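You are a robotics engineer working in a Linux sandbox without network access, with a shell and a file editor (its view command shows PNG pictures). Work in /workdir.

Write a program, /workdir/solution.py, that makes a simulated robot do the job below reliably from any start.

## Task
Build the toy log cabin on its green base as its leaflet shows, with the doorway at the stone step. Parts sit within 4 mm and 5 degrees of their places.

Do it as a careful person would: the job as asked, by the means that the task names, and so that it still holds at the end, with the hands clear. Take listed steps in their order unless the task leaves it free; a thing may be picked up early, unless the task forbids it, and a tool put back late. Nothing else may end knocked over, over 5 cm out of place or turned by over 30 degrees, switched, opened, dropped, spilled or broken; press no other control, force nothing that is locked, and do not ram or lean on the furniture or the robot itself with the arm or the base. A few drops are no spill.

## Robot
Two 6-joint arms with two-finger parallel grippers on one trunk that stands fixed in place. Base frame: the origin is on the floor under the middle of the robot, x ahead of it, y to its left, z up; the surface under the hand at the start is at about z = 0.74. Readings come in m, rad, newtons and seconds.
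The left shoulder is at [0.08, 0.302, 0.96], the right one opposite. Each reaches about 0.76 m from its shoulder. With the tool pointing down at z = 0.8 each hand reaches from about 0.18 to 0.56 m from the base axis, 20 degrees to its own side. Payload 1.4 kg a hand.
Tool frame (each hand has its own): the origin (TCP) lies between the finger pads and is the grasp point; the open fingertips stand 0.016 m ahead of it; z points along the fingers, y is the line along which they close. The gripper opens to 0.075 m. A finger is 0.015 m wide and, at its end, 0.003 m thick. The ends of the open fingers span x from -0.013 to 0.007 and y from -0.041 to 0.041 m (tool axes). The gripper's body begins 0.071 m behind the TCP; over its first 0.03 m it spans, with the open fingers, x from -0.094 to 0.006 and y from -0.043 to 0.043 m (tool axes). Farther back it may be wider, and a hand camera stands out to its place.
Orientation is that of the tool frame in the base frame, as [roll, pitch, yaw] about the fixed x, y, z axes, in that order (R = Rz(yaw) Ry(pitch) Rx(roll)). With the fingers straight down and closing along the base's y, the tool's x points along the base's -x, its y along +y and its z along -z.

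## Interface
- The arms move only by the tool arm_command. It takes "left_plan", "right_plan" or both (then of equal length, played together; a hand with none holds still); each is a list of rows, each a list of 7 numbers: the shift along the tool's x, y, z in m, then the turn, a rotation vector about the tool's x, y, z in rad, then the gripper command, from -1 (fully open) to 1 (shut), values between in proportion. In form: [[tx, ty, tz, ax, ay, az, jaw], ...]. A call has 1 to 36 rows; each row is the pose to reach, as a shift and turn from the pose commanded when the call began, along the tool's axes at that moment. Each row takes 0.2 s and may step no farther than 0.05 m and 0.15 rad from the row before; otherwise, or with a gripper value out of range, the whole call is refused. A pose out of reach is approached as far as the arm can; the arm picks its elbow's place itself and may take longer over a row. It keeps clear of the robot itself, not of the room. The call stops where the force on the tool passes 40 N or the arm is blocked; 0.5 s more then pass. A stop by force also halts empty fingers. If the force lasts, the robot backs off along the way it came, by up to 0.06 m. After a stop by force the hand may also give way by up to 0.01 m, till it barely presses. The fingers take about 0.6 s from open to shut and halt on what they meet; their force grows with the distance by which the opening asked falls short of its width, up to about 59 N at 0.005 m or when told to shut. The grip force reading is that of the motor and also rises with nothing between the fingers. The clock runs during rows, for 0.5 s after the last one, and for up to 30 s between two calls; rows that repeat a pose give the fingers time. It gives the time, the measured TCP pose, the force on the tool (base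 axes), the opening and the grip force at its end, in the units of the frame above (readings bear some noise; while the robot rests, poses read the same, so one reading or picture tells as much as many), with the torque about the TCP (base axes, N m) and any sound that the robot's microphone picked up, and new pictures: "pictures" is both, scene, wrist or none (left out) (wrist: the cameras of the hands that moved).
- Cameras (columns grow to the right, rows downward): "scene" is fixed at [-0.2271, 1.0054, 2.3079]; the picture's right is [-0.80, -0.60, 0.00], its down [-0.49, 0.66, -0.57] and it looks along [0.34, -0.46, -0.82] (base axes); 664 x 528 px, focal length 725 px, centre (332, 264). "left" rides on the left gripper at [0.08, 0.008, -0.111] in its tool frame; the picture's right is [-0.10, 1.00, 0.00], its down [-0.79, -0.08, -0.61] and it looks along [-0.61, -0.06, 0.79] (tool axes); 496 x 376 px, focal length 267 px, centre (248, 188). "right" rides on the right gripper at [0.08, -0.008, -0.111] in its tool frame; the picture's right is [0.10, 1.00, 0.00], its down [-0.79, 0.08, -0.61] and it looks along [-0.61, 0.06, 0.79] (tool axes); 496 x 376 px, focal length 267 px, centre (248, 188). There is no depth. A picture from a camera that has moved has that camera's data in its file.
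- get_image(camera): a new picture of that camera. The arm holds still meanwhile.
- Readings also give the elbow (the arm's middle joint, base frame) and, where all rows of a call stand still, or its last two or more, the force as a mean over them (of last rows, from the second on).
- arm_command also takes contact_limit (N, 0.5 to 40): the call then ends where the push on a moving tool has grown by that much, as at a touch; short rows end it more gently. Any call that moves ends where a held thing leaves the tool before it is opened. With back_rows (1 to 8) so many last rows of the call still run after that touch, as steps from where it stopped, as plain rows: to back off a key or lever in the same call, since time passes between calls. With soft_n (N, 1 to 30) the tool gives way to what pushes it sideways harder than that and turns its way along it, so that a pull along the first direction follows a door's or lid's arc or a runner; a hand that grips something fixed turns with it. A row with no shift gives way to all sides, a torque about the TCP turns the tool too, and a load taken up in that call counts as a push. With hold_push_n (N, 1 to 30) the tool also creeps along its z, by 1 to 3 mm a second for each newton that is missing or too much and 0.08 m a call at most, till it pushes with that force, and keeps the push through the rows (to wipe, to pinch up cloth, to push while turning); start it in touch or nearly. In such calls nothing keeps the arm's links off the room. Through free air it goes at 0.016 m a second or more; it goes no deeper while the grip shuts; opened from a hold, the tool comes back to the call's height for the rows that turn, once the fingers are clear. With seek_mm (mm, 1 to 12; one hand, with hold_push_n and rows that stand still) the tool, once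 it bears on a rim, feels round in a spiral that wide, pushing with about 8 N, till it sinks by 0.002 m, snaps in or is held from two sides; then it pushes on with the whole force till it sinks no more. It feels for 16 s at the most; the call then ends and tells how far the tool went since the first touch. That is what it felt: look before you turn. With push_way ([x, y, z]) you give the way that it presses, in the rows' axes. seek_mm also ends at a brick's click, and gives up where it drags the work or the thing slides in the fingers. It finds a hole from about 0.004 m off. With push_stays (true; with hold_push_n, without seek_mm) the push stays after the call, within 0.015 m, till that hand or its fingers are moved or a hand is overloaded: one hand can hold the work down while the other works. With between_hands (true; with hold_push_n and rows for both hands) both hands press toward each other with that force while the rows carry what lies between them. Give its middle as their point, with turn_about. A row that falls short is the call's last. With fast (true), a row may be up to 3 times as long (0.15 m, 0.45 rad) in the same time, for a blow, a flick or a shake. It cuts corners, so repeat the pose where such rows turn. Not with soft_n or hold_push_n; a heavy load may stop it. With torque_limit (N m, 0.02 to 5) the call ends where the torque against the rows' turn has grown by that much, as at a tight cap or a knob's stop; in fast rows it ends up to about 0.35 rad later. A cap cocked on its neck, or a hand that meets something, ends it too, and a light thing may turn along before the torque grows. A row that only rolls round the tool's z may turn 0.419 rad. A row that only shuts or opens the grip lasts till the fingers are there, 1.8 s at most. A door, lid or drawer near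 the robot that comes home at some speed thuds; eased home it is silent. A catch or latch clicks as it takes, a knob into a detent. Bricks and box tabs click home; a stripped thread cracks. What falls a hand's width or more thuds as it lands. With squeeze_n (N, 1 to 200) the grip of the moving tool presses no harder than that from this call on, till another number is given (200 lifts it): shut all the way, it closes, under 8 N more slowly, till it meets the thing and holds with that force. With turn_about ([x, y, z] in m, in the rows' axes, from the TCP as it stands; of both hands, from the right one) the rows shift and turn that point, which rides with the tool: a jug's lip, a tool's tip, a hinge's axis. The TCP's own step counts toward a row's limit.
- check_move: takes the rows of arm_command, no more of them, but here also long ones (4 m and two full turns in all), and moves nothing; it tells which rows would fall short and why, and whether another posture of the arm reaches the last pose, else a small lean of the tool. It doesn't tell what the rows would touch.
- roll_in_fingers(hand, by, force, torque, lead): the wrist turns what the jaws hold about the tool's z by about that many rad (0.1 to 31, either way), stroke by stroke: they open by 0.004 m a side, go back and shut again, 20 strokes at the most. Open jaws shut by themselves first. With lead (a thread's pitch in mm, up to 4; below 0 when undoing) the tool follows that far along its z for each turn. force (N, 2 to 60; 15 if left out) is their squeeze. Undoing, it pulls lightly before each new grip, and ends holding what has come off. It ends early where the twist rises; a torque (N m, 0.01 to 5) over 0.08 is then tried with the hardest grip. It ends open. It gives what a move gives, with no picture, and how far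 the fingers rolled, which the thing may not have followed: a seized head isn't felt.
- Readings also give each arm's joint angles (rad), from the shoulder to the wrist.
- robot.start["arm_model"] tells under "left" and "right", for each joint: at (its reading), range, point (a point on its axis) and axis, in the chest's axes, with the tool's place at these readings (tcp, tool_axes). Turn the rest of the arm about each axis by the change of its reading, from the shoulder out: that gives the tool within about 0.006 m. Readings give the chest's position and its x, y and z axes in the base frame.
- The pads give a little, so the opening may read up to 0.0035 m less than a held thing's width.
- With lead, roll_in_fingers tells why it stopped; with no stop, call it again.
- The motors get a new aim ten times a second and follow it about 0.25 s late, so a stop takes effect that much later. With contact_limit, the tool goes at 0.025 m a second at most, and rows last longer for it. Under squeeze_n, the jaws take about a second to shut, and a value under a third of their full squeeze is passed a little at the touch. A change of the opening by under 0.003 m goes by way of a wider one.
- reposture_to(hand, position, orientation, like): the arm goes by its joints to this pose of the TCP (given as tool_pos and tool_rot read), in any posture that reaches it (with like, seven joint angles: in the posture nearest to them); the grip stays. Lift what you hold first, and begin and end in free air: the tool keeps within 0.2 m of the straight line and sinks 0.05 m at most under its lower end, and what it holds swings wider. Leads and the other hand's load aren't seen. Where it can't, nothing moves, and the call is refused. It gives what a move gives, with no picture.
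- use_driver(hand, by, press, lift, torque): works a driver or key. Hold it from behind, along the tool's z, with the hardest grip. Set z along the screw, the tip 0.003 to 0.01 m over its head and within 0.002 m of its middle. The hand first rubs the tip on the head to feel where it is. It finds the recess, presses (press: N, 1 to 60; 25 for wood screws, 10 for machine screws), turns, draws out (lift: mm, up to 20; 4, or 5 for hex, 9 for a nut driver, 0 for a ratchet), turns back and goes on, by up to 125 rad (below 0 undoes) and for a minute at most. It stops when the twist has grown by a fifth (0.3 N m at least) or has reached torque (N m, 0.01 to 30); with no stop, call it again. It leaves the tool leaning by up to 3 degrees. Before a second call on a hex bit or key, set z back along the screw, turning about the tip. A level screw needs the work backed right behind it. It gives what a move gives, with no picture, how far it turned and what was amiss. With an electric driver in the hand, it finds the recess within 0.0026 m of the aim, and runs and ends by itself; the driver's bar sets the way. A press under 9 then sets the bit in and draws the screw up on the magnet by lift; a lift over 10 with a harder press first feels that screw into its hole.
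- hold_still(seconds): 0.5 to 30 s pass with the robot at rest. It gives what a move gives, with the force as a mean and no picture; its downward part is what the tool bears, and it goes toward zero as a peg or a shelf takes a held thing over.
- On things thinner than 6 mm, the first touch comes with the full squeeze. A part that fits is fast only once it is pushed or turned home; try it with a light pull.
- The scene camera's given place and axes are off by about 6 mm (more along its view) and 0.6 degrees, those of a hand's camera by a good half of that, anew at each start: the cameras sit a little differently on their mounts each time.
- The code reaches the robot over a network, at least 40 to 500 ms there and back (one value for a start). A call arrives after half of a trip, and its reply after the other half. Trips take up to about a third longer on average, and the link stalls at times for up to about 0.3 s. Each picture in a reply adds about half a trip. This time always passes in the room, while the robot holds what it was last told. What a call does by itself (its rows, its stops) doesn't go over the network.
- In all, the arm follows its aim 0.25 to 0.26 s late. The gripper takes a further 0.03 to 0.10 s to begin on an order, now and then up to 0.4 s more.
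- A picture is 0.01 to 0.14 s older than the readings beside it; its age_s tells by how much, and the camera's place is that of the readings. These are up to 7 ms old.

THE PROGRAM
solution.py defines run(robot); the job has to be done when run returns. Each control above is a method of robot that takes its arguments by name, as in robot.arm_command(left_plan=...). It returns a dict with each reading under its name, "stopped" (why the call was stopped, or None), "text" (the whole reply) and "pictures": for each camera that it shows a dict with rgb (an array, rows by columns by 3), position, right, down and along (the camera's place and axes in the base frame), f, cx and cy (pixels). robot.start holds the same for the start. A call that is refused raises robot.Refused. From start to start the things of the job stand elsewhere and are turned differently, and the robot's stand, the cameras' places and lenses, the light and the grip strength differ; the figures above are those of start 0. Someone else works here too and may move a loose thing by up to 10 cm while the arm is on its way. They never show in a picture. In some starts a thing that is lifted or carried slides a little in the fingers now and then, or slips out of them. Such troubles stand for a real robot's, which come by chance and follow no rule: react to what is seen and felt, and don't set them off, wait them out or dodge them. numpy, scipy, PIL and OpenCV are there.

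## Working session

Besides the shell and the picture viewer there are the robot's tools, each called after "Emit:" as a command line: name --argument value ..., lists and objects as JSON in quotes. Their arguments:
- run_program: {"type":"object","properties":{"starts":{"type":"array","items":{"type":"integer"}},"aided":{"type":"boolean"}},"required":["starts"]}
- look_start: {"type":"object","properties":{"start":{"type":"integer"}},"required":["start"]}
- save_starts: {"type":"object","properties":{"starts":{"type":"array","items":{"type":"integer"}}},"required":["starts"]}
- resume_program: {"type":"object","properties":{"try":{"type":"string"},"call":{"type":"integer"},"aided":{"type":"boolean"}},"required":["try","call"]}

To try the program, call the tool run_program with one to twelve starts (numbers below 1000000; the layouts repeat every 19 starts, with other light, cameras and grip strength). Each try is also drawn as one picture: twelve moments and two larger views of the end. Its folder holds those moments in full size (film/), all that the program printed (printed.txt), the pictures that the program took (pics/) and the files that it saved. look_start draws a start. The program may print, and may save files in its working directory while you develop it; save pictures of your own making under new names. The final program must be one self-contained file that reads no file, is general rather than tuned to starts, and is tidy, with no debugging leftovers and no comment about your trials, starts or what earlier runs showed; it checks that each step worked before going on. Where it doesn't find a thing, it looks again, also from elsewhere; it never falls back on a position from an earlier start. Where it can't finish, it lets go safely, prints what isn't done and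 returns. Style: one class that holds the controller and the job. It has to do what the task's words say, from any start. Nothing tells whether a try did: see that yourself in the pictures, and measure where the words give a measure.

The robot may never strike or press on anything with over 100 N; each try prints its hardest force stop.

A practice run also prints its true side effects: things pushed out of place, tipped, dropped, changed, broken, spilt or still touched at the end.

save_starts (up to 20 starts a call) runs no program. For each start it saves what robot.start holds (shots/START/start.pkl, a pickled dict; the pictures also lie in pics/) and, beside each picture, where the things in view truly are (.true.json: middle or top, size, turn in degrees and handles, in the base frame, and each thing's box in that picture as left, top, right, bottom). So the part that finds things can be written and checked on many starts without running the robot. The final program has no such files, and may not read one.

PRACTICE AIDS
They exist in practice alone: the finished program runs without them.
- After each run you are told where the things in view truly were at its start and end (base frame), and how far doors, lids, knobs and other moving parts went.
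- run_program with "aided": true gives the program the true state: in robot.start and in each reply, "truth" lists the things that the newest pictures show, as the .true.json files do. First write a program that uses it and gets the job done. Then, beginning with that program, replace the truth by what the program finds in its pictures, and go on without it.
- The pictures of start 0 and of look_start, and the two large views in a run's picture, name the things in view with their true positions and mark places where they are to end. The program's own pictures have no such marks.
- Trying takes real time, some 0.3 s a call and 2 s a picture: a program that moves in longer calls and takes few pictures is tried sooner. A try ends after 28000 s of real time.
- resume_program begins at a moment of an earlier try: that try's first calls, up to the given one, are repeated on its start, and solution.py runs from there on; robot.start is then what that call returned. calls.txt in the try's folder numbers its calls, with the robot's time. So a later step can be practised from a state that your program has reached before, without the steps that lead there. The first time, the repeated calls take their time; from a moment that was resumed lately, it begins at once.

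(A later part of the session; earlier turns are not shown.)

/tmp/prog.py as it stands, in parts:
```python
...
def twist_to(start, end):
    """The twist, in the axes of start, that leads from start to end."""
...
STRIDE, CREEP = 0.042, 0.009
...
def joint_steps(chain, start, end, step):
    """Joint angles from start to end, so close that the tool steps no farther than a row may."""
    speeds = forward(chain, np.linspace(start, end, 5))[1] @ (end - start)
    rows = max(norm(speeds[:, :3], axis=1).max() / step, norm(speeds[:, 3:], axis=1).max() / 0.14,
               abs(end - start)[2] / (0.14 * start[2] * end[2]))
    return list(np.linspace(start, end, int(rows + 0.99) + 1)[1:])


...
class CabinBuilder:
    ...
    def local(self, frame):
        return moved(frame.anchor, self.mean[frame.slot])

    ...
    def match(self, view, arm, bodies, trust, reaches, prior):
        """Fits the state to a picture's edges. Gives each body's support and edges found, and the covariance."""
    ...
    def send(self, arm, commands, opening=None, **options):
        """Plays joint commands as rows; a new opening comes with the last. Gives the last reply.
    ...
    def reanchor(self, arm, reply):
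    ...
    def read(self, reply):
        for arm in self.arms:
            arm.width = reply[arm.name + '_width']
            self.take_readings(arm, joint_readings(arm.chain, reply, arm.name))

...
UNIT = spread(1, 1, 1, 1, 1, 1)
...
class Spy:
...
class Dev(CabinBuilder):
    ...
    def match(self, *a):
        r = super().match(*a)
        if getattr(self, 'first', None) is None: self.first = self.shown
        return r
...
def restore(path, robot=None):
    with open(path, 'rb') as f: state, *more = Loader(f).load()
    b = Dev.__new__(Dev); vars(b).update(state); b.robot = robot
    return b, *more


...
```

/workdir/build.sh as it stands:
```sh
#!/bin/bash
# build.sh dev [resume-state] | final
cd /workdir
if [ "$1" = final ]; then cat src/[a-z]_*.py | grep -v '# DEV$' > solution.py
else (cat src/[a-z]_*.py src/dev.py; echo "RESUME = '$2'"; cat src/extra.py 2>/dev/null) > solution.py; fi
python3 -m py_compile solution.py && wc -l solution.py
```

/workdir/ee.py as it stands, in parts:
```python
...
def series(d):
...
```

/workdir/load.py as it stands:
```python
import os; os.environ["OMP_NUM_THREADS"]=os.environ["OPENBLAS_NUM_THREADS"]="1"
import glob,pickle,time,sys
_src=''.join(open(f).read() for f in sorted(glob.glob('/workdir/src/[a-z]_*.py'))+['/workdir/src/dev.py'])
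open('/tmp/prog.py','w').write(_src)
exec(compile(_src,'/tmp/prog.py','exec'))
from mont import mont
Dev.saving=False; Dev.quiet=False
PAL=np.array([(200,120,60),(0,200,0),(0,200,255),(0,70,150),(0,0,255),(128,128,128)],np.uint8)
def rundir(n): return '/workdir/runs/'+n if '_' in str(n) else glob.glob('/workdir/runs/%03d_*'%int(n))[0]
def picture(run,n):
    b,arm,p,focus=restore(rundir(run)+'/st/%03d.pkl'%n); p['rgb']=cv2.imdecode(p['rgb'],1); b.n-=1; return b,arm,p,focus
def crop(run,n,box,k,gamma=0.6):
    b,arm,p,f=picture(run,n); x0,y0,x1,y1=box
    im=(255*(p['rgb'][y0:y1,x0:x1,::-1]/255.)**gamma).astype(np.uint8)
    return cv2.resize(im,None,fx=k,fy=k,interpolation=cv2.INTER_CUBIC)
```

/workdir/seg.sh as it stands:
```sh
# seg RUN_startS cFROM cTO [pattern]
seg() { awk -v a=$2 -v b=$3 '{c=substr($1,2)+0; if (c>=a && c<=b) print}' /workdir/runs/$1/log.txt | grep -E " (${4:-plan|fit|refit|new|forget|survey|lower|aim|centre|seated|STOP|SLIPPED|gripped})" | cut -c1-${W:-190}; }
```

```bash
cd /workdir && . ./seg.sh; W=230 seg 022_start60 296 316 "fit|refit|seen|lower"; cat vw.py; python3 vw.py 022_start60 3 1.6 90,0,410,230 145 146 147 148 149 164
```

```text
c296 p144 fit han:0.78 roo:0.99
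c296 p144 seen right 0.2s [-1.1 -0.2  0.1 -0.  -0.3 -0.1]
c297 p145 fit han:0.64 roo:0.3 gab:0.91
c297 p145 seen right 0.2s [ 0.5  1.   0.2 -0.3  0.1 -0. ]
c300 p146 fit han:0.53 gab:0.44
c300 p146 refit gable 0.44 171.0 209.0 [0.1 0.  0.3 0.5 0.2 0. ]
c300 p146 refit gable 0.44 171.0 209.0 [0.1 0.  0.3 0.5 0.1 0. ]
c300 p146 refit gable 0.52 173.0 209.0 [0.1 0.  0.3 0.4 0.1 0.1]
c300 p146 refit gable 0.48 176.0 209.0 [-0.5 -0.  -2.9  0.6 -1.1 -0.1]
c300 p146 refit gable 0.06 84.0 209.0 [ 0.  -0.1 -7.   0.6 -2.7  0. ]
c300 p146 refit gable 0.2 178.0 209.0 [  0.3  -0.2 -14.9  -0.5  -1.   -0. ]
c300 p146 refit gable 0.15 166.0 209.0 [  0.9  -0.3 -19.9  -0.4  -1.4  -0. ]
c300 p146 refit gable 0.44 172.0 209.0 [0.1 0.  0.2 0.4 0.1 0. ]
c300 p146 refit gable 0.52 174.0 209.0 [ 0.2  0.   0.3  0.5 -0.   0. ]
c300 p146 refit gable 0.3 209.0 209.0 [ 0.9  0.2  3.  -0.1  0.8  0.1]
c300 p146 refit gable 0.08 68.0 209.0 [-12.9   0.1   1.    0.1   0.8  -0. ]
c300 p146 refit gable 0.1 214.0 209.0 [12.1  0.1 -0.9 -0.8 -1.1 -0. ]
c300 p146 seen right 0.8s [ 0. -0. -0.  0. -0.  0.] held [ 0.3  0.   0.3  0.4  0.1 -0.2]
c301 p147 fit han:0.68 bas:0.56 med:0.98 sho:0.9 roo:0.96 med:1.0 med:0.9 roo:0.98 lon:0.45 lon:0.92 sho:0.89 lon:0.79 sho:0.98/0.12 lon:0.77 sho:0.75 med:0.97 gab:0.58 rid:1.0 gab:0.34
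c301 p147 refit gable 0.48 123.0 178.0 [ 1.1 -0.  -7.1  1.1 -6.4  0.1]
c301 p147 refit gable 0.33 149.0 178.0 [ 0.1  0.1  0.2  0.4  0.1 -0.1]
c301 p147 refit gable 0.33 147.0 178.0 [ 0.1  0.1  0.3  0.3  0.1 -0. ]
c301 p147 refit gable 0.37 145.0 178.0 [ 0.4 -0.  -4.1  0.6 -2.5  0. ]
c301 p147 refit gable 0.25 131.0 178.0 [ 2.2  0.1 -7.9  0.1 -1.2  0.5]
c301 p147 refit gable 0.21 135.0 178.0 [  0.9   0.1 -13.8  -0.2  -0.9   0.6]
c301 p147 refit gable 0.2 42.0 178.0 [ -1.4  -0.  -20.5  -0.6   0.7   0.7]
c301 p147 refit gable 0.29 107.0 178.0 [ 0.1  0.1 -0.4  0.3 -1.1 -0.1]
c301 p147 refit gable 0.23 120.0 178.0 [ 4.5  0.3  0.4 -0.   1.  -0.1]
c301 p147 refit gable 0.44 196.0 178.0 [ 0.9  0.3  3.6 -0.1  1.1 -0. ]
c301 p147 refit gable 0.09 57.0 196.0 [-12.6   0.3   1.3   0.3   1.3  -0.2]
c301 p147 refit gable 0.25 132.0 196.0 [14.1  0.4 -0.8 -0.4 -2.   0.6]
c301 p147 seen right 6.0s [ 1.2  0.4 -0.2  0.1  0.  -0.3] held [ 0.9  0.3 -1.4 -0.1  1.1 -0. ]
c304 p148 fit han:0.57 bas:0.55 med:0.93 sho:0.93 roo:0.94 med:0.97 med:0.93 roo:0.97 lon:0.99/0.05 lon:0.87 sho:0.96/0.05 lon:0.84 sho:0.81/0.16 lon:0.76 sho:0.8 med:0.91 gab:0.46 rid:0.96 gab:0.3
c304 p148 refit gable 0.48 128.0 207.0 [  0.3  -0.3 -10.7   1.1  -7.3   0. ]
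c304 p148 refit gable 0.29 215.0 207.0 [-0.1  0.  -1.4 -0.2 -0.6 -0.2]
c304 p148 refit gable 0.34 177.0 207.0 [-0.7 -0.1 -3.6  0.3 -1.2 -0.2]
c304 p148 refit gable 0.23 111.0 207.0 [ 1.7 -0.3 -9.1  0.6 -4.  -0.1]
c304 p148 refit gable 0.34 116.0 207.0 [  0.6  -0.3 -10.7   0.8  -3.2  -0.1]
c304 p148 refit gable 0.22 52.0 207.0 [ -0.9  -0.2 -17.1   0.5  -0.8   0. ]
c304 p148 refit gable 0.22 49.0 207.0 [  2.5  -0.2 -23.2   0.2  -4.6   0.1]
c304 p148 refit gable 0.14 123.0 207.0 [-2.7  0.1 -1.1  0.   1.  -0.6]
c304 p148 refit gable 0.25 167.0 207.0 [ 3.9  0.  -0.6 -0.6 -0.4  0. ]
c304 p148 refit gable 0.07 90.0 207.0 [-1.   0.5  5.2 -0.6  1.9 -0.3]
c304 p148 refit gable 0.09 60.0 207.0 [-13.8   0.1  -0.7   0.7  -0.4  -0.5]
c304 p148 refit gable 0.31 163.0 207.0 [12.7  0.  -1.9 -1.   2.7  0. ]
c304 p148 seen right 5.9s [-0.5  0.1  0.4 -0.1 -0.1  0.1] held [ 1.2  0.2 -0.4 -0.3  0.9  0.1]
c308 p149 fit han:0.65 bas:0.57 med:0.96 sho:1.0 roo:0.94 med:1.0 med:0.94 roo:0.97 lon:0.98/0.07 lon:0.95 sho:0.9/0.05 lon:0.73 sho:1.0/0.15 lon:0.83 sho:1.0 med:0.97 gab:0.45 rid:1.0 gab:0.3
c308 p149 seen right 0.7s [-0.3 -0.2  0.   0.  -0.   0.1] held [ 0.9  0.1 -0.4 -0.3  0.9  0.1]
c308 p149 lower [0.379, -0.549] [-0.3 -0.9  3.7  0.5  0.  -0.1] 0.3
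c309 p150 fit han:0.61 bas:0.54 med:0.96 sho:0.92 roo:0.93 med:1.0 med:0.87 roo:0.94 lon:0.97/0.05 lon:0.96 sho:0.91/0.05 lon:0.75 sho:0.89/0.15 lon:0.81 sho:0.75 med:0.73 gab:0.46 rid:0.96 gab:0.3
c309 p150 seen right 0.6s [ 0.5 -0.3  0.5  0.1  0.1 -0. ] held [ 0.9  0.2 -0.4 -0.3  1.  -0.1]
c311 p151 fit han:0.57 bas:0.53 med:0.97 sho:0.95 roo:0.92 med:0.94 med:0.94 roo:0.84 lon:0.99/0.04 lon:0.93 sho:0.94/0.05 lon:0.89 sho:0.9/0.15 lon:0.82 sho:0.85 med:0.93 gab:0.49 rid:0.96 gab:0.3
c311 p151 seen right 0.7s [-0.4  0.1 -0.4 -0.  -0.1  0. ] held [ 1.   0.2 -0.4 -0.3  1.   0. ]
c315 p152 fit han:0.58 bas:0.54 med:0.95 sho:0.9 roo:0.91 med:0.95 med:0.86 roo:0.9 lon:0.98/0.08 lon:0.95/0.04 sho:0.89 lon:0.91 sho:0.88/0.05 lon:0.91 sho:0.85 med:0.91 gab:0.51 rid:0.96 gab:0.27
c315 p152 seen right 0.6s [-0.4 -0.3  0.1  0.  -0.1  0. ] held [ 0.6  0.2 -0.4 -0.4  0.7 -0.1]
c315 p152 lower [-0.149, -0.62] [-1.6 -1.6  5.1  0.7 -0.1 -0.3] 0.27
c316 p153 fit han:0.54 bas:0.54 med:0.98 sho:0.92 roo:0.95 med:1.0 med:0.85 roo:0.91 lon:0.5/0.09 lon:0.92/0.04 sho:0.97 lon:0.9 sho:0.81/0.04 lon:0.87 sho:0.65 med:0.91 gab:0.56 rid:0.99 gab:0.28
c316 p153 seen right 0.6s [ 0.6 -0.   0.4  0.   0.1 -0. ] held [ 0.9  0.3 -0.4 -0.4  0.5 -0.2]
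from load import *
# vw.py RUN cols scale box pics... : recorded pictures with the fit drawn (after observing); Nr = raw
run=sys.argv[1]; cols=int(sys.argv[2]); k=float(sys.argv[3]); x0,y0,x1,y1=map(int,sys.argv[4].split(','))
ims=[]
for a in sys.argv[5:]:
    n=int(a.rstrip('r')); b,arm,p,f=picture(run,n); b.quiet=True
    g=(255*(p['rgb']/255.)**0.7)
    if a.endswith('r'): im=cv2.resize(g[...,::-1].astype(np.uint8),None,fx=3,fy=3,interpolation=cv2.INTER_CUBIC)
    else:
        if f is not None: f.expected=0
        b.observe(arm,p,f); im=draw(g,b.first,3)
    im=im[y0*3:y1*3,x0*3:x1*3].copy(); cv2.putText(im,str(n),(10,40),0,1.3,(255,255,255),3); ims.append(im)
mont(ims,cols,'v/a.png',k)
```

View /workdir/v/a.png

```text
read_image /workdir/v/a.png failed: ret.returncode=1, ret.stderr=b'convert: the picture is 4608x2208 pixels; each side may be at most 4096\n'
```

```bash
cd /workdir && python3 vw.py 022_start60 3 0.75 130,20,370,230 145 146 146r 149 149r 172
```

```text
(no output)
```

View /workdir/v/a.png

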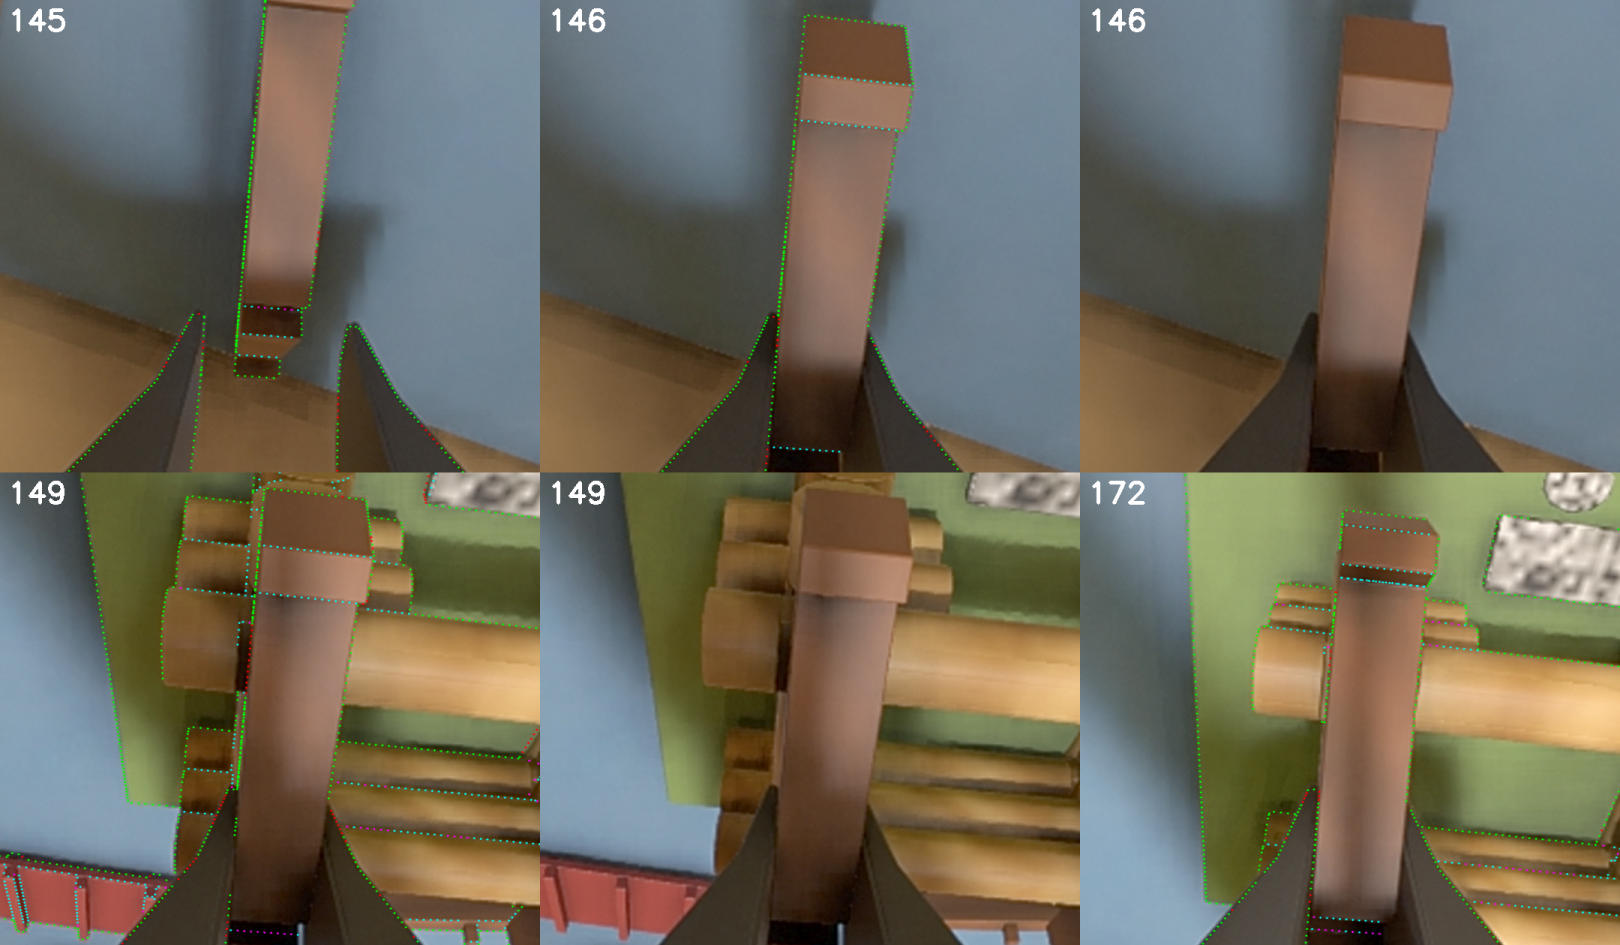

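```bash
cd /workdir && cat > hs.py <<'E'
from load import *
# how the held part's pose in the hand (relative to the planned grip) went, picture by picture; jumps only
for d in sorted(glob.glob('runs/%s*'%sys.argv[1])):
    L=open(d+'/log.txt').read().split('\n'); last=None
    for f in sorted(glob.glob(d+'/st/[0-9]*.pkl')):
        b,arm,p,foc=restore(f); n=int(f[-7:-4]); h=arm.held
        cur=None if h is None else (h.slot.start,twist_to(inv(h.grip.tool),b.local(h))/UNIT,h.support,h.found)
        if cur and last and cur[0]==last[0] and abs(cur[1]-last[1])[:3].max()>2:
            print(d[-9:],'p%d'%(n-1),h.kind,h.grip.label,last[1],'>',cur[1],'%.2f>%.2f'%(last[2],cur[2]),last[3],cur[3],'R' if any(' p%d refit'%(n-1) in l for l in L) else '')
        last=cur
E
python3 hs.py 022
```

```text
start1027 p30 short log (0, 0, 90, 0, 0, 0) [0.  1.4 1.  2.  0.  0. ] > [-0.1  3.6  1.5  2.2 -0.1  0.1] 0.99>0.99 107.0 93.0 
start1027 p38 medium log (-3, 0, 0, 10, 0, 0) [-1.1  0.  -0.5 -0.6  1.   0. ] > [ 1.9 -0.2 -0.2  0.5  0.7 -0.1] 0.94>0.65 215.0 243.0 R
start1027 p112 gable (-14, 0, 0, 10, 0, 0) [-0.2  0.  -1.   0.   1.6  0. ] > [ 2.1  0.2  1.6  0.8  1.6 -0.2] 0.46>0.99 116.0 215.0 R
start1027 p113 gable (-14, 0, 0, 10, 0, 0) [ 2.1  0.2  1.6  0.8  1.6 -0.2] > [ 2.4  0.4 -5.9  0.4 -0.2 -0.4] 0.99>0.82 215.0 209.0 R
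2_start57 p125 ridge beam (0, 0, 90, 30, 0, 0) [ 0.   0.9  0.7 -0.7  0.   0. ] > [-0.1  3.1 -0.4 -0.4  0.3  0.2] 0.99>0.87 348.0 344.0 
2_start57 p162 chimney (0, 0, 0, 40, 0, 0) [-0.4  0.   0.8  0.   0.2  0. ] > [ 2.5 -0.7  0.1 -0.3  4.7  0.4] 1.00>0.67 131.0 66.0 R
2_start60 p147 gable (-14, 0, 0, 20, 0, 0) [-0.7  0.  -0.   0.4  0.7 -0.2] > [ 0.   0.5  3.5  0.2  2.1 -0.3] 0.44>0.44 209.0 196.0 R
2_start61 p136 gable (-14, 0, 0, 10, 0, 0) [-0.9  0.1  1.  -0.   0.7  0.1] > [ 1.3  0.1 -4.3  0.4 -2.8 -0.1] 0.97>0.90 186.0 156.0 R
2_start63 p50 medium log (-3, 0, 0, 20, 0, 0) [ 1.4  0.   0.3 -0.4 -1.2  0. ] > [-0.8  0.1 -0.6 -0.7 -1.  -0.1] 0.82>0.88 217.0 242.0 
2_start63 p98 long log (-12, 0, 0, 30, 0, 0) [-1.5  0.  -0.6 -1.   0.1  0. ] > [-1.5  0.1  1.6  4.6 -0.   0.2] 0.95>0.91 262.0 222.0 R
2_start63 p129 gable (15, 0, 0, 20, 0, 0) [ 1.5  0.  -0.3 -0.4 -2.5  0.1] > [ 1.3 -0.1 -4.3 -0.4 -4.1 -0.1] 0.69>0.61 124.0 122.0 R
2_start64 p103 long log (-12, 0, 0, 0, 0, 0) [ 0.9  0.  -0.1 -0.2  0.3  0. ] > [  0.3  -0.3 -16.2  -2.4   8.4   0.3] 0.59>0.53 223.0 182.0 R
2_start64 p121 gable (-14, 0, 0, 20, 0, 0) [-0.7 -0.  -1.8 -0.1 -1.6  0.1] > [-1.2  0.4 -9.7 -0.3  2.2  0.4] 0.83>0.71 159.0 221.0 R
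2_start64 p132 ridge beam (-30, 0, 0, 40, 0, 0) [ 1.7 -0.   3.  -0.   0.7 -0.1] > [17.  -0.2  0.   0.3  1.3 -0.4] 0.63>0.61 57.0 45.0 R
2_start64 p135 ridge beam (-30, 0, 0, 40, 0, 0) [16.2 -0.1  0.4  0.1  0.8 -0.4] > [ 4.  -0.1  2.5 -0.2  1.3 -0.1] 0.51>0.74 36.0 66.0 R
2_start64 p143 ridge beam (-14, 0, 0, 10, 0, 0) [-0.6 -0.2 -0.7 -0.   0.6 -0.1] > [ 0.  -0.  -3.8 -0.8  1.2 -0. ] 0.80>0.87 153.0 138.0 R
2_start64 p167 roof panel (-20, 0, 0, 50, 0, 0) [ 0.6 -0.   0.5  0.  -0.5  0. ] > [-3.7 -0.1  1.8 -0.1 -0.3  0.5] 0.35>0.90 484.0 152.0 R
```

```bash
cd /workdir && . ./seg.sh; W=230 seg 022_start60 488 513 "fit|refit|seen|lower" | sed 's/ med:[^ ]*//g; s/ sho:[^ ]*//g; s/ lon:[^ ]*//g' | grep -v "refit ridge beam 0.[012]"; python3 vw.py 022_start60 3 0.75 130,0,370,230 214 215 218 221 221r 240
```

```text
c488 p214 fit han:0.63 bas:0.31 roo:0.91 roo:0.55 rid:0.22 gab:0.26
c488 p214 refit ridge beam 0.92 226.0 213.0 [ 0.6  0.1 -0.4  0.1 -0.4 -0.1]
c488 p214 seen left 0.5s [-0.2 -0.4  0.3 -0.  -0.1  0. ] held [ 1.1  0.1  0.5  0.1 -0.4 -0.1]
c489 p215 fit han:0.4 bas:0.61 roo:0.78 roo:1.0 gab:0.94 rid:0.39 gab:0.73
c489 p215 refit ridge beam 0.38 122.0 107.0 [ 2.1 -0.2  0.3  0.3 -1.7 -0. ]
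c489 p215 refit ridge beam 0.47 98.0 107.0 [ 0.6 -0.4  2.   0.2  0.   0.2]
c489 p215 refit ridge beam 0.36 102.0 107.0 [ 1.2 -0.1 -2.1 -0.4 -2.5 -0. ]
c489 p215 refit ridge beam 0.48 81.0 107.0 [-1.5 -0.4 -6.3 -0.5 -2.7  0.5]
c489 p215 refit ridge beam 0.48 95.0 107.0 [ 0.3 -0.3  1.5  0.  -0.1  0.2]
c489 p215 refit ridge beam 0.38 114.0 107.0 [ 0.7 -0.2  0.1 -0.3 -0.4  0.1]
c489 p215 refit ridge beam 0.34 87.0 107.0 [13.8 -0.1  0.6 -0.2 -0.2 -0. ]
c489 p215 seen left 3.3s [-0.1  0.2  0.5 -0.   0.  -0.1] held [ 1.3 -0.2 -0.  -0.2 -0.9  0. ]
c496 p216 fit han:0.47 bas:0.91 roo:0.77 roo:1.0 gab:0.89 rid:0.37 gab:0.72
c496 p216 seen left 0.4s [ 0.1 -0.4  0.1  0.1 -0.   0. ] held [ 0.3 -0.3 -0.  -0.3 -0.5  0.1]
c501 p217 fit han:0.52 bas:1.0 roo:0.96 roo:1.0 gab:0.96 rid:0.5 gab:0.72
c501 p217 seen left 0.5s [-0.   0.2 -0.1 -0.  -0.   0. ] held [ 0.2 -0.3  0.1 -0.2 -0.4  0.2]
c504 p218 fit han:0.49 bas:1.0 roo:0.91 roo:1.0 gab:0.84 rid:0.66 gab:0.66
c504 p218 seen left 0.5s [ 0.  -0.3  0.1  0.1 -0.   0. ] held [ 0.4 -0.3 -0.  -0.1 -0.5  0.2]
c504 p218 lower [0.122, 0.021] [ 0.6  0.7  7.5  2.2 -0.5  0.2] 0.66
c507 p219 fit han:0.51 bas:1.0 roo:0.96 roo:1.0 gab:0.86 rid:0.39 gab:0.71
c507 p219 seen left 0.5s [ 0.5  0.1 -0.  -0.   0.  -0. ] held [ 0.8 -0.4 -0.  -0.2 -0.7  0.2]
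c509 p220 fit han:0.47 bas:1.0 roo:0.91 roo:1.0 gab:0.67 rid:0.4 gab:0.68
c509 p220 seen left 0.5s [-0.3  0.  -0.  -0.  -0.1 -0. ] held [ 0.7 -0.4 -0.1 -0.2 -0.7  0.2]
c513 p221 fit han:0.49 bas:1.0 roo:0.96 roo:1.0 gab:0.8 rid:0.38 gab:0.71
c513 p221 seen left 0.5s [ 0.1  0.3 -0.2 -0.1 -0.   0. ] held [ 0.5 -0.3 -0.1 -0.2 -0.5  0.2]
c513 p221 lower [0.027, -0.02] [-0.2  0.   3.   2.1 -0.3  0.1] 0.38
```

View /workdir/v/a.png

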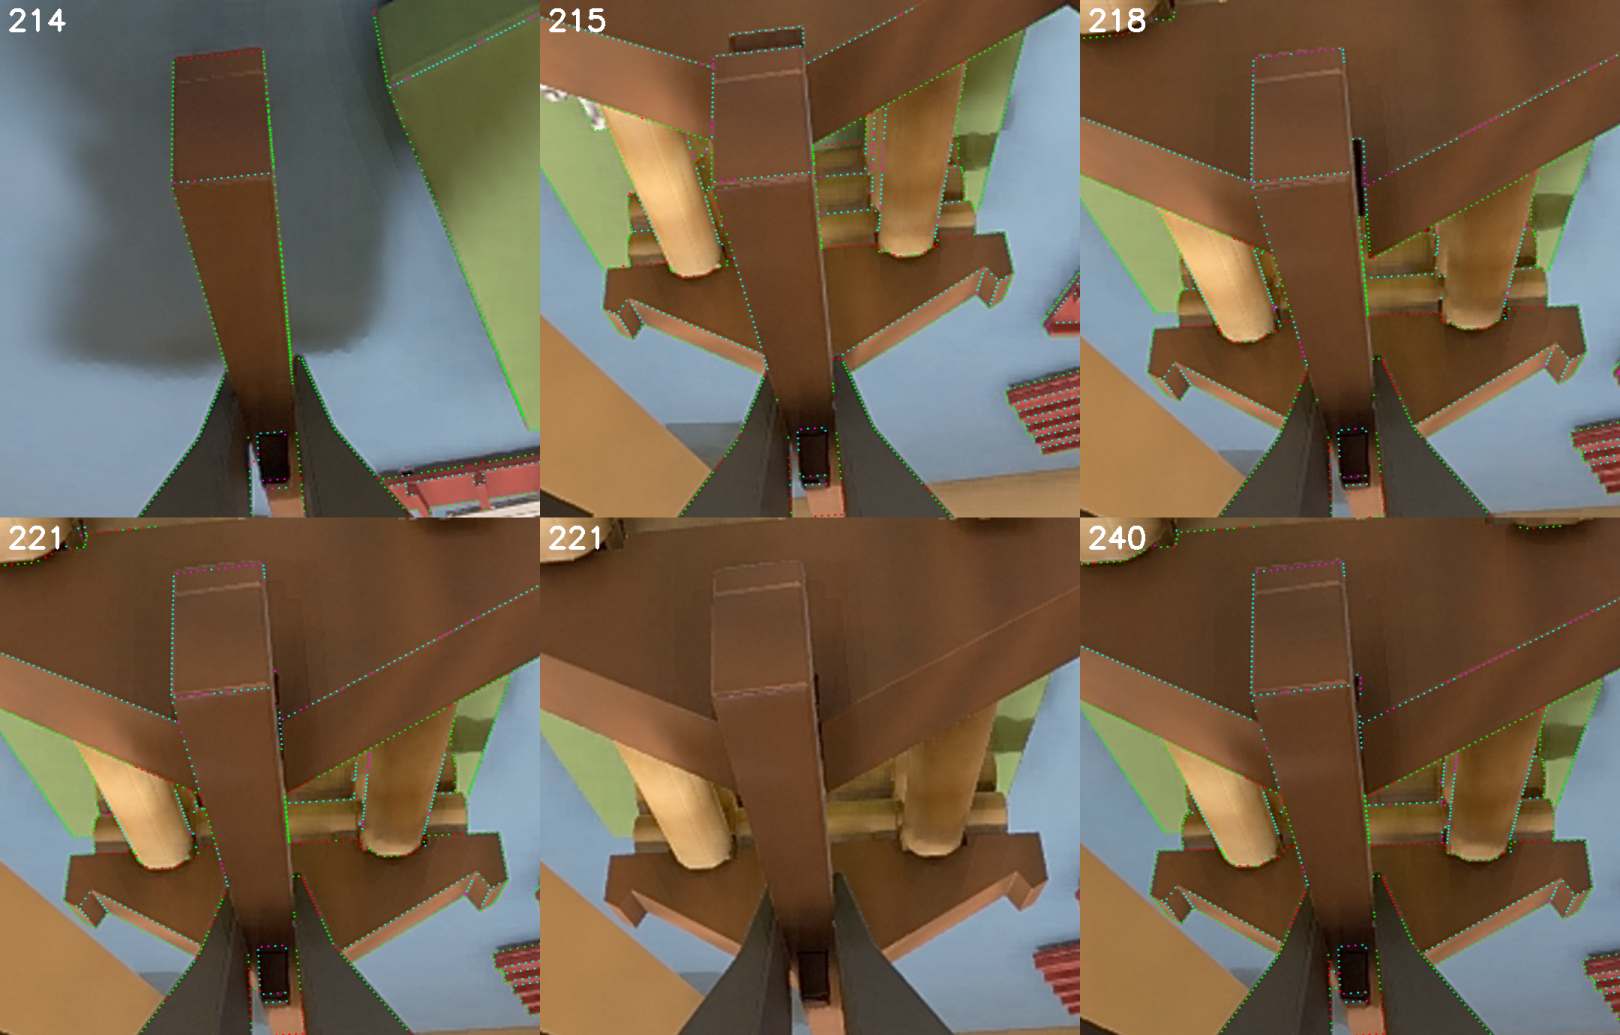

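```bash
cd /workdir && cat > src/extra.py <<'E'
def run(robot):
    b = Dev(Spy(robot)); b.saving = False; rng = np.random.default_rng(0)
    def go(arm, q, step=STRIDE):
        c = joint_steps(arm.chain, arm.command, q, step) or [q]; r = b.send(arm, c + c[-1:]); b.read(r); return r
    def offset(arm):
        q = np.array([0.15 * arm.side * arm.chain.axes[0, 2], 0.75, 0.7, 1.3, 1.57, 0]); go(arm, q); es = []
        for d in (-.07, 0, .04, .08, .12, .05, .01, -.03):
            go(arm, q + d * np.array([1, -1, 1, 1, 1, 1]) * [.5, 1, 1, 1, 1, 1]); es.append(arm.command - arm.angles)
        es = np.array(es); return ((es[2:5].mean(0) + es[5:].mean(0)) * 500).round(1)
    for arm in b.arms:
        out = [offset(arm)]
        for k in range(2):
            r = go(arm, np.array([0.15 * arm.side * arm.chain.axes[0, 2], 0.4, 1.3, 1.3, 1.57, 0]))
            if k == 0: b.read(b.reanchor(arm, r))
            else:
                for i in range(40): go(arm, np.array([0.2 * arm.side * arm.chain.axes[0, 2], 0.55, 0.9, 1.2, 1.57, 0]) + rng.uniform(-1, 1, 6) * [.15, .1, .3, .2, .2, .5] * (1 if i % 4 == 0 else .15))
            out.append(offset(arm))
        print(arm.name, *out)
        go(arm, np.array([0.15 * arm.side * arm.chain.axes[0, 2], 0.2, 1.5, 1.3, 1.57, 0]))
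E
./build.sh dev
```

```text
2058 solution.py
```

Emit:
run_program --starts '[60,63,1027]' --aided true

```text
start 60: the program ran to its end; ended at 203 s after 142 calls; force stops 0; side effects: none; picture: runs/023_start60/film.png
truly, at the start (base frame, m): cabin base middle [0.447, -0.019, 0.756], turned -97.0 degrees; short log middle [0.384, 0.445, 0.75], turned 72.0 degrees; short log middle [0.315, 0.369, 0.75], turned -63.0 degrees; long log middle [0.342, 0.229, 0.75], turned -89.0 degrees; medium log middle [0.401, -0.197, 0.75], turned 6.0 degrees; medium log middle [0.365, -0.256, 0.75], turned 4.0 degrees; short log middle [0.579, 0.448, 0.75], turned 108.0 degrees; short log middle [0.603, 0.345, 0.75], turned 134.0 degrees; long log middle [0.395, 0.216, 0.75], turned -98.0 degrees; medium log middle [0.415, -0.31, 0.75], turned 8.0 degrees; medium log middle [0.385, -0.367, 0.75], turned 10.0 degrees; long log middle [0.451, 0.241, 0.75], turned -83.0 degrees; long log middle [0.566, 0.257, 0.75], turned -26.0 degrees; gable middle [0.371, -0.432, 0.765], turned -78.0 degrees; roof panel middle [0.63, -0.432, 0.749], turned -71.0 degrees; gable middle [0.354, -0.55, 0.765], turned 26.0 degrees
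truly, at the end (base frame, m): cabin base middle [0.447, -0.019, 0.756], turned -97.0 degrees; short log middle [0.384, 0.445, 0.75], turned 72.0 degrees; short log middle [0.315, 0.369, 0.75], turned -63.0 degrees; long log middle [0.342, 0.229, 0.75], turned -89.0 degrees; medium log middle [0.401, -0.197, 0.75], turned 6.0 degrees; medium log middle [0.365, -0.256, 0.75], turned 4.0 degrees; short log middle [0.579, 0.448, 0.75], turned 108.0 degrees; short log middle [0.603, 0.345, 0.75], turned 134.0 degrees; long log middle [0.395, 0.216, 0.75], turned -98.0 degrees; medium log middle [0.415, -0.31, 0.75], turned 8.0 degrees; medium log middle [0.385, -0.367, 0.75], turned 10.0 degrees; long log middle [0.451, 0.241, 0.75], turned -83.0 degrees; long log middle [0.566, 0.257, 0.75], turned -26.0 degrees; gable middle [0.371, -0.432, 0.765], turned -78.0 degrees; roof panel middle [0.63, -0.432, 0.749], turned -71.0 degrees; gable middle [0.354, -0.55, 0.765], turned 26.0 degrees
left [-0.2 -5.7  0.2 -2.8 -0.2  0.1] [-0.9 -6.4  2.3 -4.3 -1.3  0.4] [ 1.6 -3.5 -2.5 -2.3 -0.9  2.7]
right [ -0.    3.2 -14.5   5.9  -0.2   0.4] [ 0.1 -5.9  3.1 -4.9 -1.1  0.4] [ 1.3 -7.7  7.1 -6.6  0.7  0.8]

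start 63: the program ran to its end; ended at 225 s after 142 calls; force stops 0; side effects: none; picture: runs/023_start63/film.png
truly, at the start (base frame, m): cabin base middle [0.514, -0.03, 0.756], turned 106.0 degrees; short log middle [0.398, 0.397, 0.75], turned 64.0 degrees; short log middle [0.362, 0.293, 0.75], turned -71.0 degrees; long log middle [0.335, 0.068, 0.75], turned -93.0 degrees; medium log middle [0.439, -0.196, 0.75], turned -3.0 degrees; medium log middle [0.433, -0.258, 0.75], turned 0.0 degrees; short log middle [0.463, 0.392, 0.75], turned -61.0 degrees; short log middle [0.624, 0.402, 0.75], turned -79.0 degrees; long log middle [0.416, 0.202, 0.75], turned 95.0 degrees; medium log middle [0.402, -0.296, 0.75], turned 1.0 degrees; medium log middle [0.426, -0.378, 0.75], turned 10.0 degrees; long log middle [0.483, 0.199, 0.75], turned -87.0 degrees; long log middle [0.567, 0.238, 0.75], turned -100.0 degrees; gable middle [0.459, -0.55, 0.765], turned -58.0 degrees; roof panel middle [0.562, -0.292, 0.749], turned -93.0 degrees; gable middle [0.531, -0.465, 0.765], turned -86.0 degrees
truly, at the end (base frame, m): cabin base middle [0.514, -0.03, 0.756], turned 106.0 degrees; short log middle [0.398, 0.397, 0.75], turned 64.0 degrees; short log middle [0.362, 0.293, 0.75], turned -71.0 degrees; long log middle [0.335, 0.068, 0.75], turned -93.0 degrees; medium log middle [0.439, -0.196, 0.75], turned -3.0 degrees; medium log middle [0.433, -0.258, 0.75], turned 0.0 degrees; short log middle [0.463, 0.392, 0.75], turned -61.0 degrees; short log middle [0.624, 0.402, 0.75], turned -79.0 degrees; long log middle [0.416, 0.202, 0.75], turned 95.0 degrees; medium log middle [0.402, -0.296, 0.75], turned 1.0 degrees; medium log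 middle [0.426, -0.378, 0.75], turned 10.0 degrees; long log middle [0.483, 0.199, 0.75], turned -87.0 degrees; long log middle [0.567, 0.238, 0.75], turned -100.0 degrees; gable middle [0.459, -0.55, 0.765], turned -58.0 degrees; roof panel middle [0.562, -0.292, 0.749], turned -93.0 degrees; gable middle [0.531, -0.465, 0.765], turned -86.0 degrees
left [-2.  -2.  -4.5  0.1 -3.3 -0.2] [-0.6 -3.7  0.3 -1.4 -1.2  0.2] [ 0.7 -2.2 -2.2 -1.2 -1.1  0.1]
right [ -1.  -10.    4.8  -0.5  -1.6   0.7] [ 0.9 -5.3 -1.9  1.4  0.8  1. ] [ 0.2 -2.2 -6.9  4.6 -1.4  0. ]

start 1027: the program ran to its end; ended at 196 s after 142 calls; force stops 0; side effects: none; picture: runs/023_start1027/film.png
truly, at the start (base frame, m): cabin base middle [0.422, -0.024, 0.756], turned 161.0 degrees; short log middle [0.337, 0.472, 0.75], turned -150.0 degrees; short log middle [0.419, 0.469, 0.75], turned -144.0 degrees; long log middle [0.325, 0.287, 0.75], turned -108.0 degrees; medium log middle [0.379, -0.196, 0.75], turned -12.0 degrees; medium log middle [0.372, -0.264, 0.75], turned 5.0 degrees; short log middle [0.531, 0.359, 0.75], turned -179.0 degrees; short log middle [0.586, 0.47, 0.75], turned -140.0 degrees; long log middle [0.396, 0.2, 0.75], turned -92.0 degrees; medium log middle [0.396, -0.314, 0.75], turned 2.0 degrees; medium log middle [0.432, -0.363, 0.75], turned -5.0 degrees; long log middle [0.452, 0.2, 0.75], turned -89.0 degrees; long log middle [0.543, 0.215, 0.75], turned -83.0 degrees; gable middle [0.524, -0.495, 0.765], turned -105.0 degrees; roof panel middle [0.562, -0.256, 0.749], turned -91.0 degrees; gable middle [0.382, -0.517, 0.765], turned 32.0 degrees
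truly, at the end (base frame, m): cabin base middle [0.422, -0.024, 0.756], turned 161.0 degrees; short log middle [0.337, 0.472, 0.75], turned -150.0 degrees; short log middle [0.419, 0.469, 0.75], turned -144.0 degrees; long log middle [0.325, 0.287, 0.75], turned -108.0 degrees; medium log middle [0.379, -0.196, 0.75], turned -12.0 degrees; medium log middle [0.372, -0.264, 0.75], turned 5.0 degrees; short log middle [0.531, 0.359, 0.75], turned -179.0 degrees; short log middle [0.586, 0.47, 0.75], turned -140.0 degrees; long log middle [0.396, 0.2, 0.75], turned -92.0 degrees; medium log middle [0.396, -0.314, 0.75], turned 2.0 degrees; medium log middle [0.432, -0.363, 0.75], turned -5.0 degrees; long log middle [0.452, 0.2, 0.75], turned -89.0 degrees; long log middle [0.543, 0.215, 0.75], turned -83.0 degrees; gable middle [0.524, -0.495, 0.765], turned -105.0 degrees; roof panel middle [0.562, -0.256, 0.749], turned -91.0 degrees; gable middle [0.382, -0.517, 0.765], turned 32.0 degrees
left [-0.3 -5.1  1.9 -3.8  1.   0.4] [ 0.  -4.4  1.7 -2.3 -0.5  0.7] [-0.6 -1.6 -5.5  2.4 -0.4  1.5]
right [ 0.7 -7.1  2.3 -0.1  0.6  0.7] [  0.7   0.2 -10.1   1.9   0.2   1.7] [ -0.2  -2.1 -12.5   7.5   0.   -0.4]
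```

```bash
cd /workdir && : > src/extra.py && cat > t.py <<'E'
from ee import *
import re
rows=[]
for d in sorted(glob.glob('runs/022*')):
    D={}
    for l in open(d+'/log.txt'):
        m=re.match(r'c(\d+) p\d+ drive (\d+) \[(.*?)\] \[(.*?)\]',l)
        if m: D[int(m[1])]=(int(m[2]),np.array(m[3].split(),float),np.array(m[4].split(),float))
    for h,R in series(d).items():
        s=''
        for p,r in zip(R,R[1:]):
            if r['n'] in D and D[r['n']][0]<=5:
                k,way,miss=D[r['n']]; mv=(r['m']-p['m'])*1e3
                rows.append((r['m'][2],way[2],miss[2] if way[2] else mv[2],abs(way).sum(),way[1]))
                if r['m'][2]<.8: s+=' %s%d'%('=+-'[int(way[2])].replace('=',''),0) if 0 else ' %s%d'%(['','u','d'][int(way[2])],round(rows[-1][2]))
        if s: print(d[-9:],h,s[:420])
A=np.array(rows)
for lo,hi in ((0,.55),(.55,.65),(.65,.75),(.75,.85),(.85,1),(1,1.2),(1.2,1.5),(1.5,3)):
    k=(A[:,0]>lo)&(A[:,0]<=hi); f=lambda m:'%3d %5.1f %4.1f'%(m.sum(),A[m,2].mean(),A[m,2].std())
    print(lo,hi,'relax',f(k&(A[:,3]==0)),'idle',f(k&(A[:,1]==0)&(A[:,3]>0)),'up',f(k&(A[:,1]>0)),'down',f(k&(A[:,1]<0)))
E
python3 t.py
```

```text
start1027 left  -6 -4 d-8 d-35 -11 -3 -5 5 d10 -2 -5 d9 -18 1 4 5 -26 u9 d34
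start1027 right  3 -4 6 -1 1 -10 1 d10 0 -6 1 1 -1 7 -3 0 -14 d7 -12 -4 -9 4 8
2_start57 left  -2 -10 u32 -33 2 0
2_start57 right  4 -3 0 1 -5 -1 1 -1 -7 4 0 3 -1
2_start60 left  d-9 d-27 0 d-12 -9 -1 4 -5 0 2 -1 1 -1 1 -5 2 d-18 -2 d14 -2 1 0 2 -4 2 -2 -2 4 -2 0 2 -4 -1 1 3 0 -7 3 2 1 1 0 2 -5 3 -1 0 0 2 -4 -3 4 -6 d-10 0 1 0 -2 -8 7 -5 5 -3 1 -1 3 1 1 -3 -1 1 0 3 -5 0 2 -14 3 0 0 4 -4 3 d-3
2_start60 right  d-25 7 1 -1 -1 -9 0 1 -1 -5 1 0 -1 -1 -1 -5 1 -1 -1 1 -1 0 0 -2 -5 -7 -13 -18 -7 0 0 -2 -5 1 -14 -21 -19 -10 d-34 -21 -10 u-14 u-24 u12 -50 u-42 -13 u4 -51 u7 -11 u-8 -12 u-23 u-11 u-6 u-6 u-16 -15 -17 -16 -12 -9 -16 -18 -15 -22 -21 -11 -12 -25 -27 -40 u-34 u-3 u9 -26 u-28 u-4 -42 u-42 u-27 u-19 -3 u-8 u-17 u-18 u-17 u-18 u-18 u-19 -13 -40 -98 -6 4 -2 -13 u1 -35 u-17 u-18 u1 -37 u-36 u-26 u-24 u8 -1 -21 u-19 u-20 u-
2_start61 left  1 0 -2 -2 6 -2 -2 2 -3 -1 3 -4 0 1 2 -2 1 -2 -2 d1
2_start61 right  8 -8 7 -4 20 6 -7 d34
2_start63 left  7 -3 3 -3 0 -2 2 5 -2 d-19 -5 3 7 -4 -18 3 -2 -6 -11 d1 -2 -9 d-25 14 9 14 -8 u8 -6 7 0 -10 3 7 -24 u20 -12 25 -9 17
2_start63 right  -5 -5 11 -13 17 -5 3 14 11 1 -7 2 19 0 3 -4 d28 -9 8 5 -4 15 -12 21 -11 12 0 -2 -3 -13 -12 7 6 9 5 -4 11 7 5 9 5 7 7
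2_start64 left  9 4 d23 -28 -3 1 -7 3 0
2_start64 right  u-29 -11 -19 -24 -4 4 -2 -12 3 -7 -5 -9 -1 -15 u0 u-7 u0 -1 -6 -1 u-5 5 u14
0 0.55 relax  28 -17.9 16.0 idle  30 -24.7 24.1 up  61 -12.4 13.0 down   1 -33.6  0.0
0.55 0.65 relax  10   3.1 11.8 idle  37  -5.4 10.6 up   5  16.4  8.9 down   5   0.6 17.0
0.65 0.75 relax  23  -0.3  7.1 idle  75  -2.0  7.7 up   0   nan  nan down  12  -2.1 20.7
0.75 0.85 relax  75   0.1  4.0 idle 207  -0.2  4.2 up   0   nan  nan down  15   2.0 15.3
0.85 1 relax  94  -0.2  3.3 idle 223   0.4  4.1 up   0   nan  nan down  13  -0.3 11.8
1 1.2 relax 137  -0.1  1.8 idle 280   0.3  2.5 up   1  -4.7  0.0 down  23  -0.7  7.0
1.2 1.5 relax  67   0.0  1.1 idle 109   0.0  1.7 up   8  -4.2  6.4 down  28   1.1  5.8
1.5 3 relax 108  -0.1  0.7 idle 184  -0.0  1.1 up  37  -2.6  4.5 down  51   0.1  4.5/workdir/t.py:19: RuntimeWarning: Mean of empty slice.
  k=(A[:,0]>lo)&(A[:,0]<=hi); f=lambda m:'%3d %5.1f %4.1f'%(m.sum(),A[m,2].mean(),A[m,2].std())
numpy/_core/_methods.py:144: RuntimeWarning: invalid value encountered in scalar divide
  ret = ret.dtype.type(ret / rcount)
numpy/_core/_methods.py:222: RuntimeWarning: Degrees of freedom <= 0 for slice
  ret = _var(a, axis=axis, dtype=dtype, out=out, ddof=ddof,
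numpy/_core/_methods.py:180: RuntimeWarning: invalid value encountered in divide
  arrmean = um.true_divide(arrmean, div, out=arrmean,
numpy/_core/_methods.py:214: RuntimeWarning: invalid value encountered in scalar divide
  ret = ret.dtype.type(ret / rcount)
```

```bash
cd /workdir && ls runs/017_start14 runs/018_start38 runs/019_start62; for f in runs/*/log.txt; do grep -n -B40 SLIPPED $f | grep -E " (plan|gripped|drive|SLIPPED|STOP)" | tail -5 | sed "s|^|$f |" | cut -c1-200; done
```

```text
runs/017_start14:
st

runs/018_start38:
st

runs/019_start62:
st
runs/013_start8/log.txt 257-c55 p36 gripped 20.1 of 21.0
runs/013_start8/log.txt 258-c56 p36 drive 6 [-1 -1 -1  1  1 -1] [ -3.8  -3.2  11.7 -17.   -4.1   0.9] 
runs/013_start8/log.txt 265-c57 p37 STOP stopped in row 22 (left hand): the held thing left the tool; the commanded pose is now the measured one []
runs/013_start8/log.txt 266-c58 p37 drive 33 [-1  1  1 -1 -1  1] [ 384.3 -333.5 -393.6  842.4   67.  -384.4] True
runs/013_start8/log.txt 267:c58 p37 SLIPPED
runs/015_start4/log.txt 1000-c288 p129 drive 2 [ 1  0 -1 -1  0  0] [-3.5 -0.  -7.3  4.2 -0.   0. ] 
runs/015_start4/log.txt 1003-c289 p129 gripped 17.3 of 17.8
runs/015_start4/log.txt 1004-c290 p129 STOP stopped in row 5 (right hand): the held thing left the tool; the commanded pose is now the measured one []
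runs/015_start4/log.txt 1005-c291 p129 drive 5 [ 0 -1 -1  1  0  0] [-0.   0.7  1.4 -0.  -0.   0. ] stopped in row 5 (right hand): the held thing left the tool; the commanded pose is now the measured o
runs/015_start4/log.txt 1006:c291 p129 SLIPPED
```

```bash
cd /workdir && for k in 1027:113 1027:112 61:136 63:129 64:103 64:121 64:143 63:98; do s=${k%:*}; p=${k#*:}; echo "== $k"; grep -E " (gripped|drive|lower|seen)" runs/022_start$s/log.txt | awk -v p=p$p '{L[NR]=$0} /gripped/{g=NR} $2==p && /seen/{for(i=g;i<=NR;i++){split(L[i],a," "); printf "%s %s%s | ", a[1], a[3], (a[3]=="drive"?a[4]:"")}; print ""; exit}'; done
```

```text
== 1027:113
c236 gripped | c237 drive5 | c237 seen | c238 drive22 | c238 seen | 
== 1027:112
c236 gripped | c237 drive5 | c237 seen | 
== 61:136
c294 gripped | c295 drive5 | c295 seen | c296 drive29 | c296 seen | 
== 63:129
c257 gripped | c258 drive5 | c258 seen | c259 drive35 | c259 seen | c260 drive4 | c261 drive2 | c262 drive2 | c263 drive2 | c264 drive2 | c265 drive2 | c266 drive2 | c267 drive1 | c267 seen | c268 drive2 | c269 drive2 | c270 drive2 | c271 drive1 | c271 seen | c272 drive2 | c273 drive2 | c274 drive2 | c275 drive1 | c275 seen | c275 lower | c276 drive4 | c276 seen | c277 drive2 | c278 drive2 | c279 drive1 | c279 seen | c280 drive2 | c281 drive2 | c282 drive2 | c283 drive1 | c283 seen | 
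== 64:103
c216 gripped | c217 drive6 | c217 seen | 
== 64:121
c254 gripped | c255 drive6 | c255 seen | c256 drive23 | c256 seen | c257 drive5 | c258 drive2 | c259 drive2 | c260 drive1 | c260 seen | 
== 64:143
c313 gripped | c314 drive6 | c314 seen | c315 drive20 | c315 seen | c316 drive4 | c317 drive2 | c318 drive2 | c319 drive2 | c320 drive2 | c321 drive1 | c321 seen | 
== 63:98
c200 gripped | c201 drive5 | c201 seen | 
```

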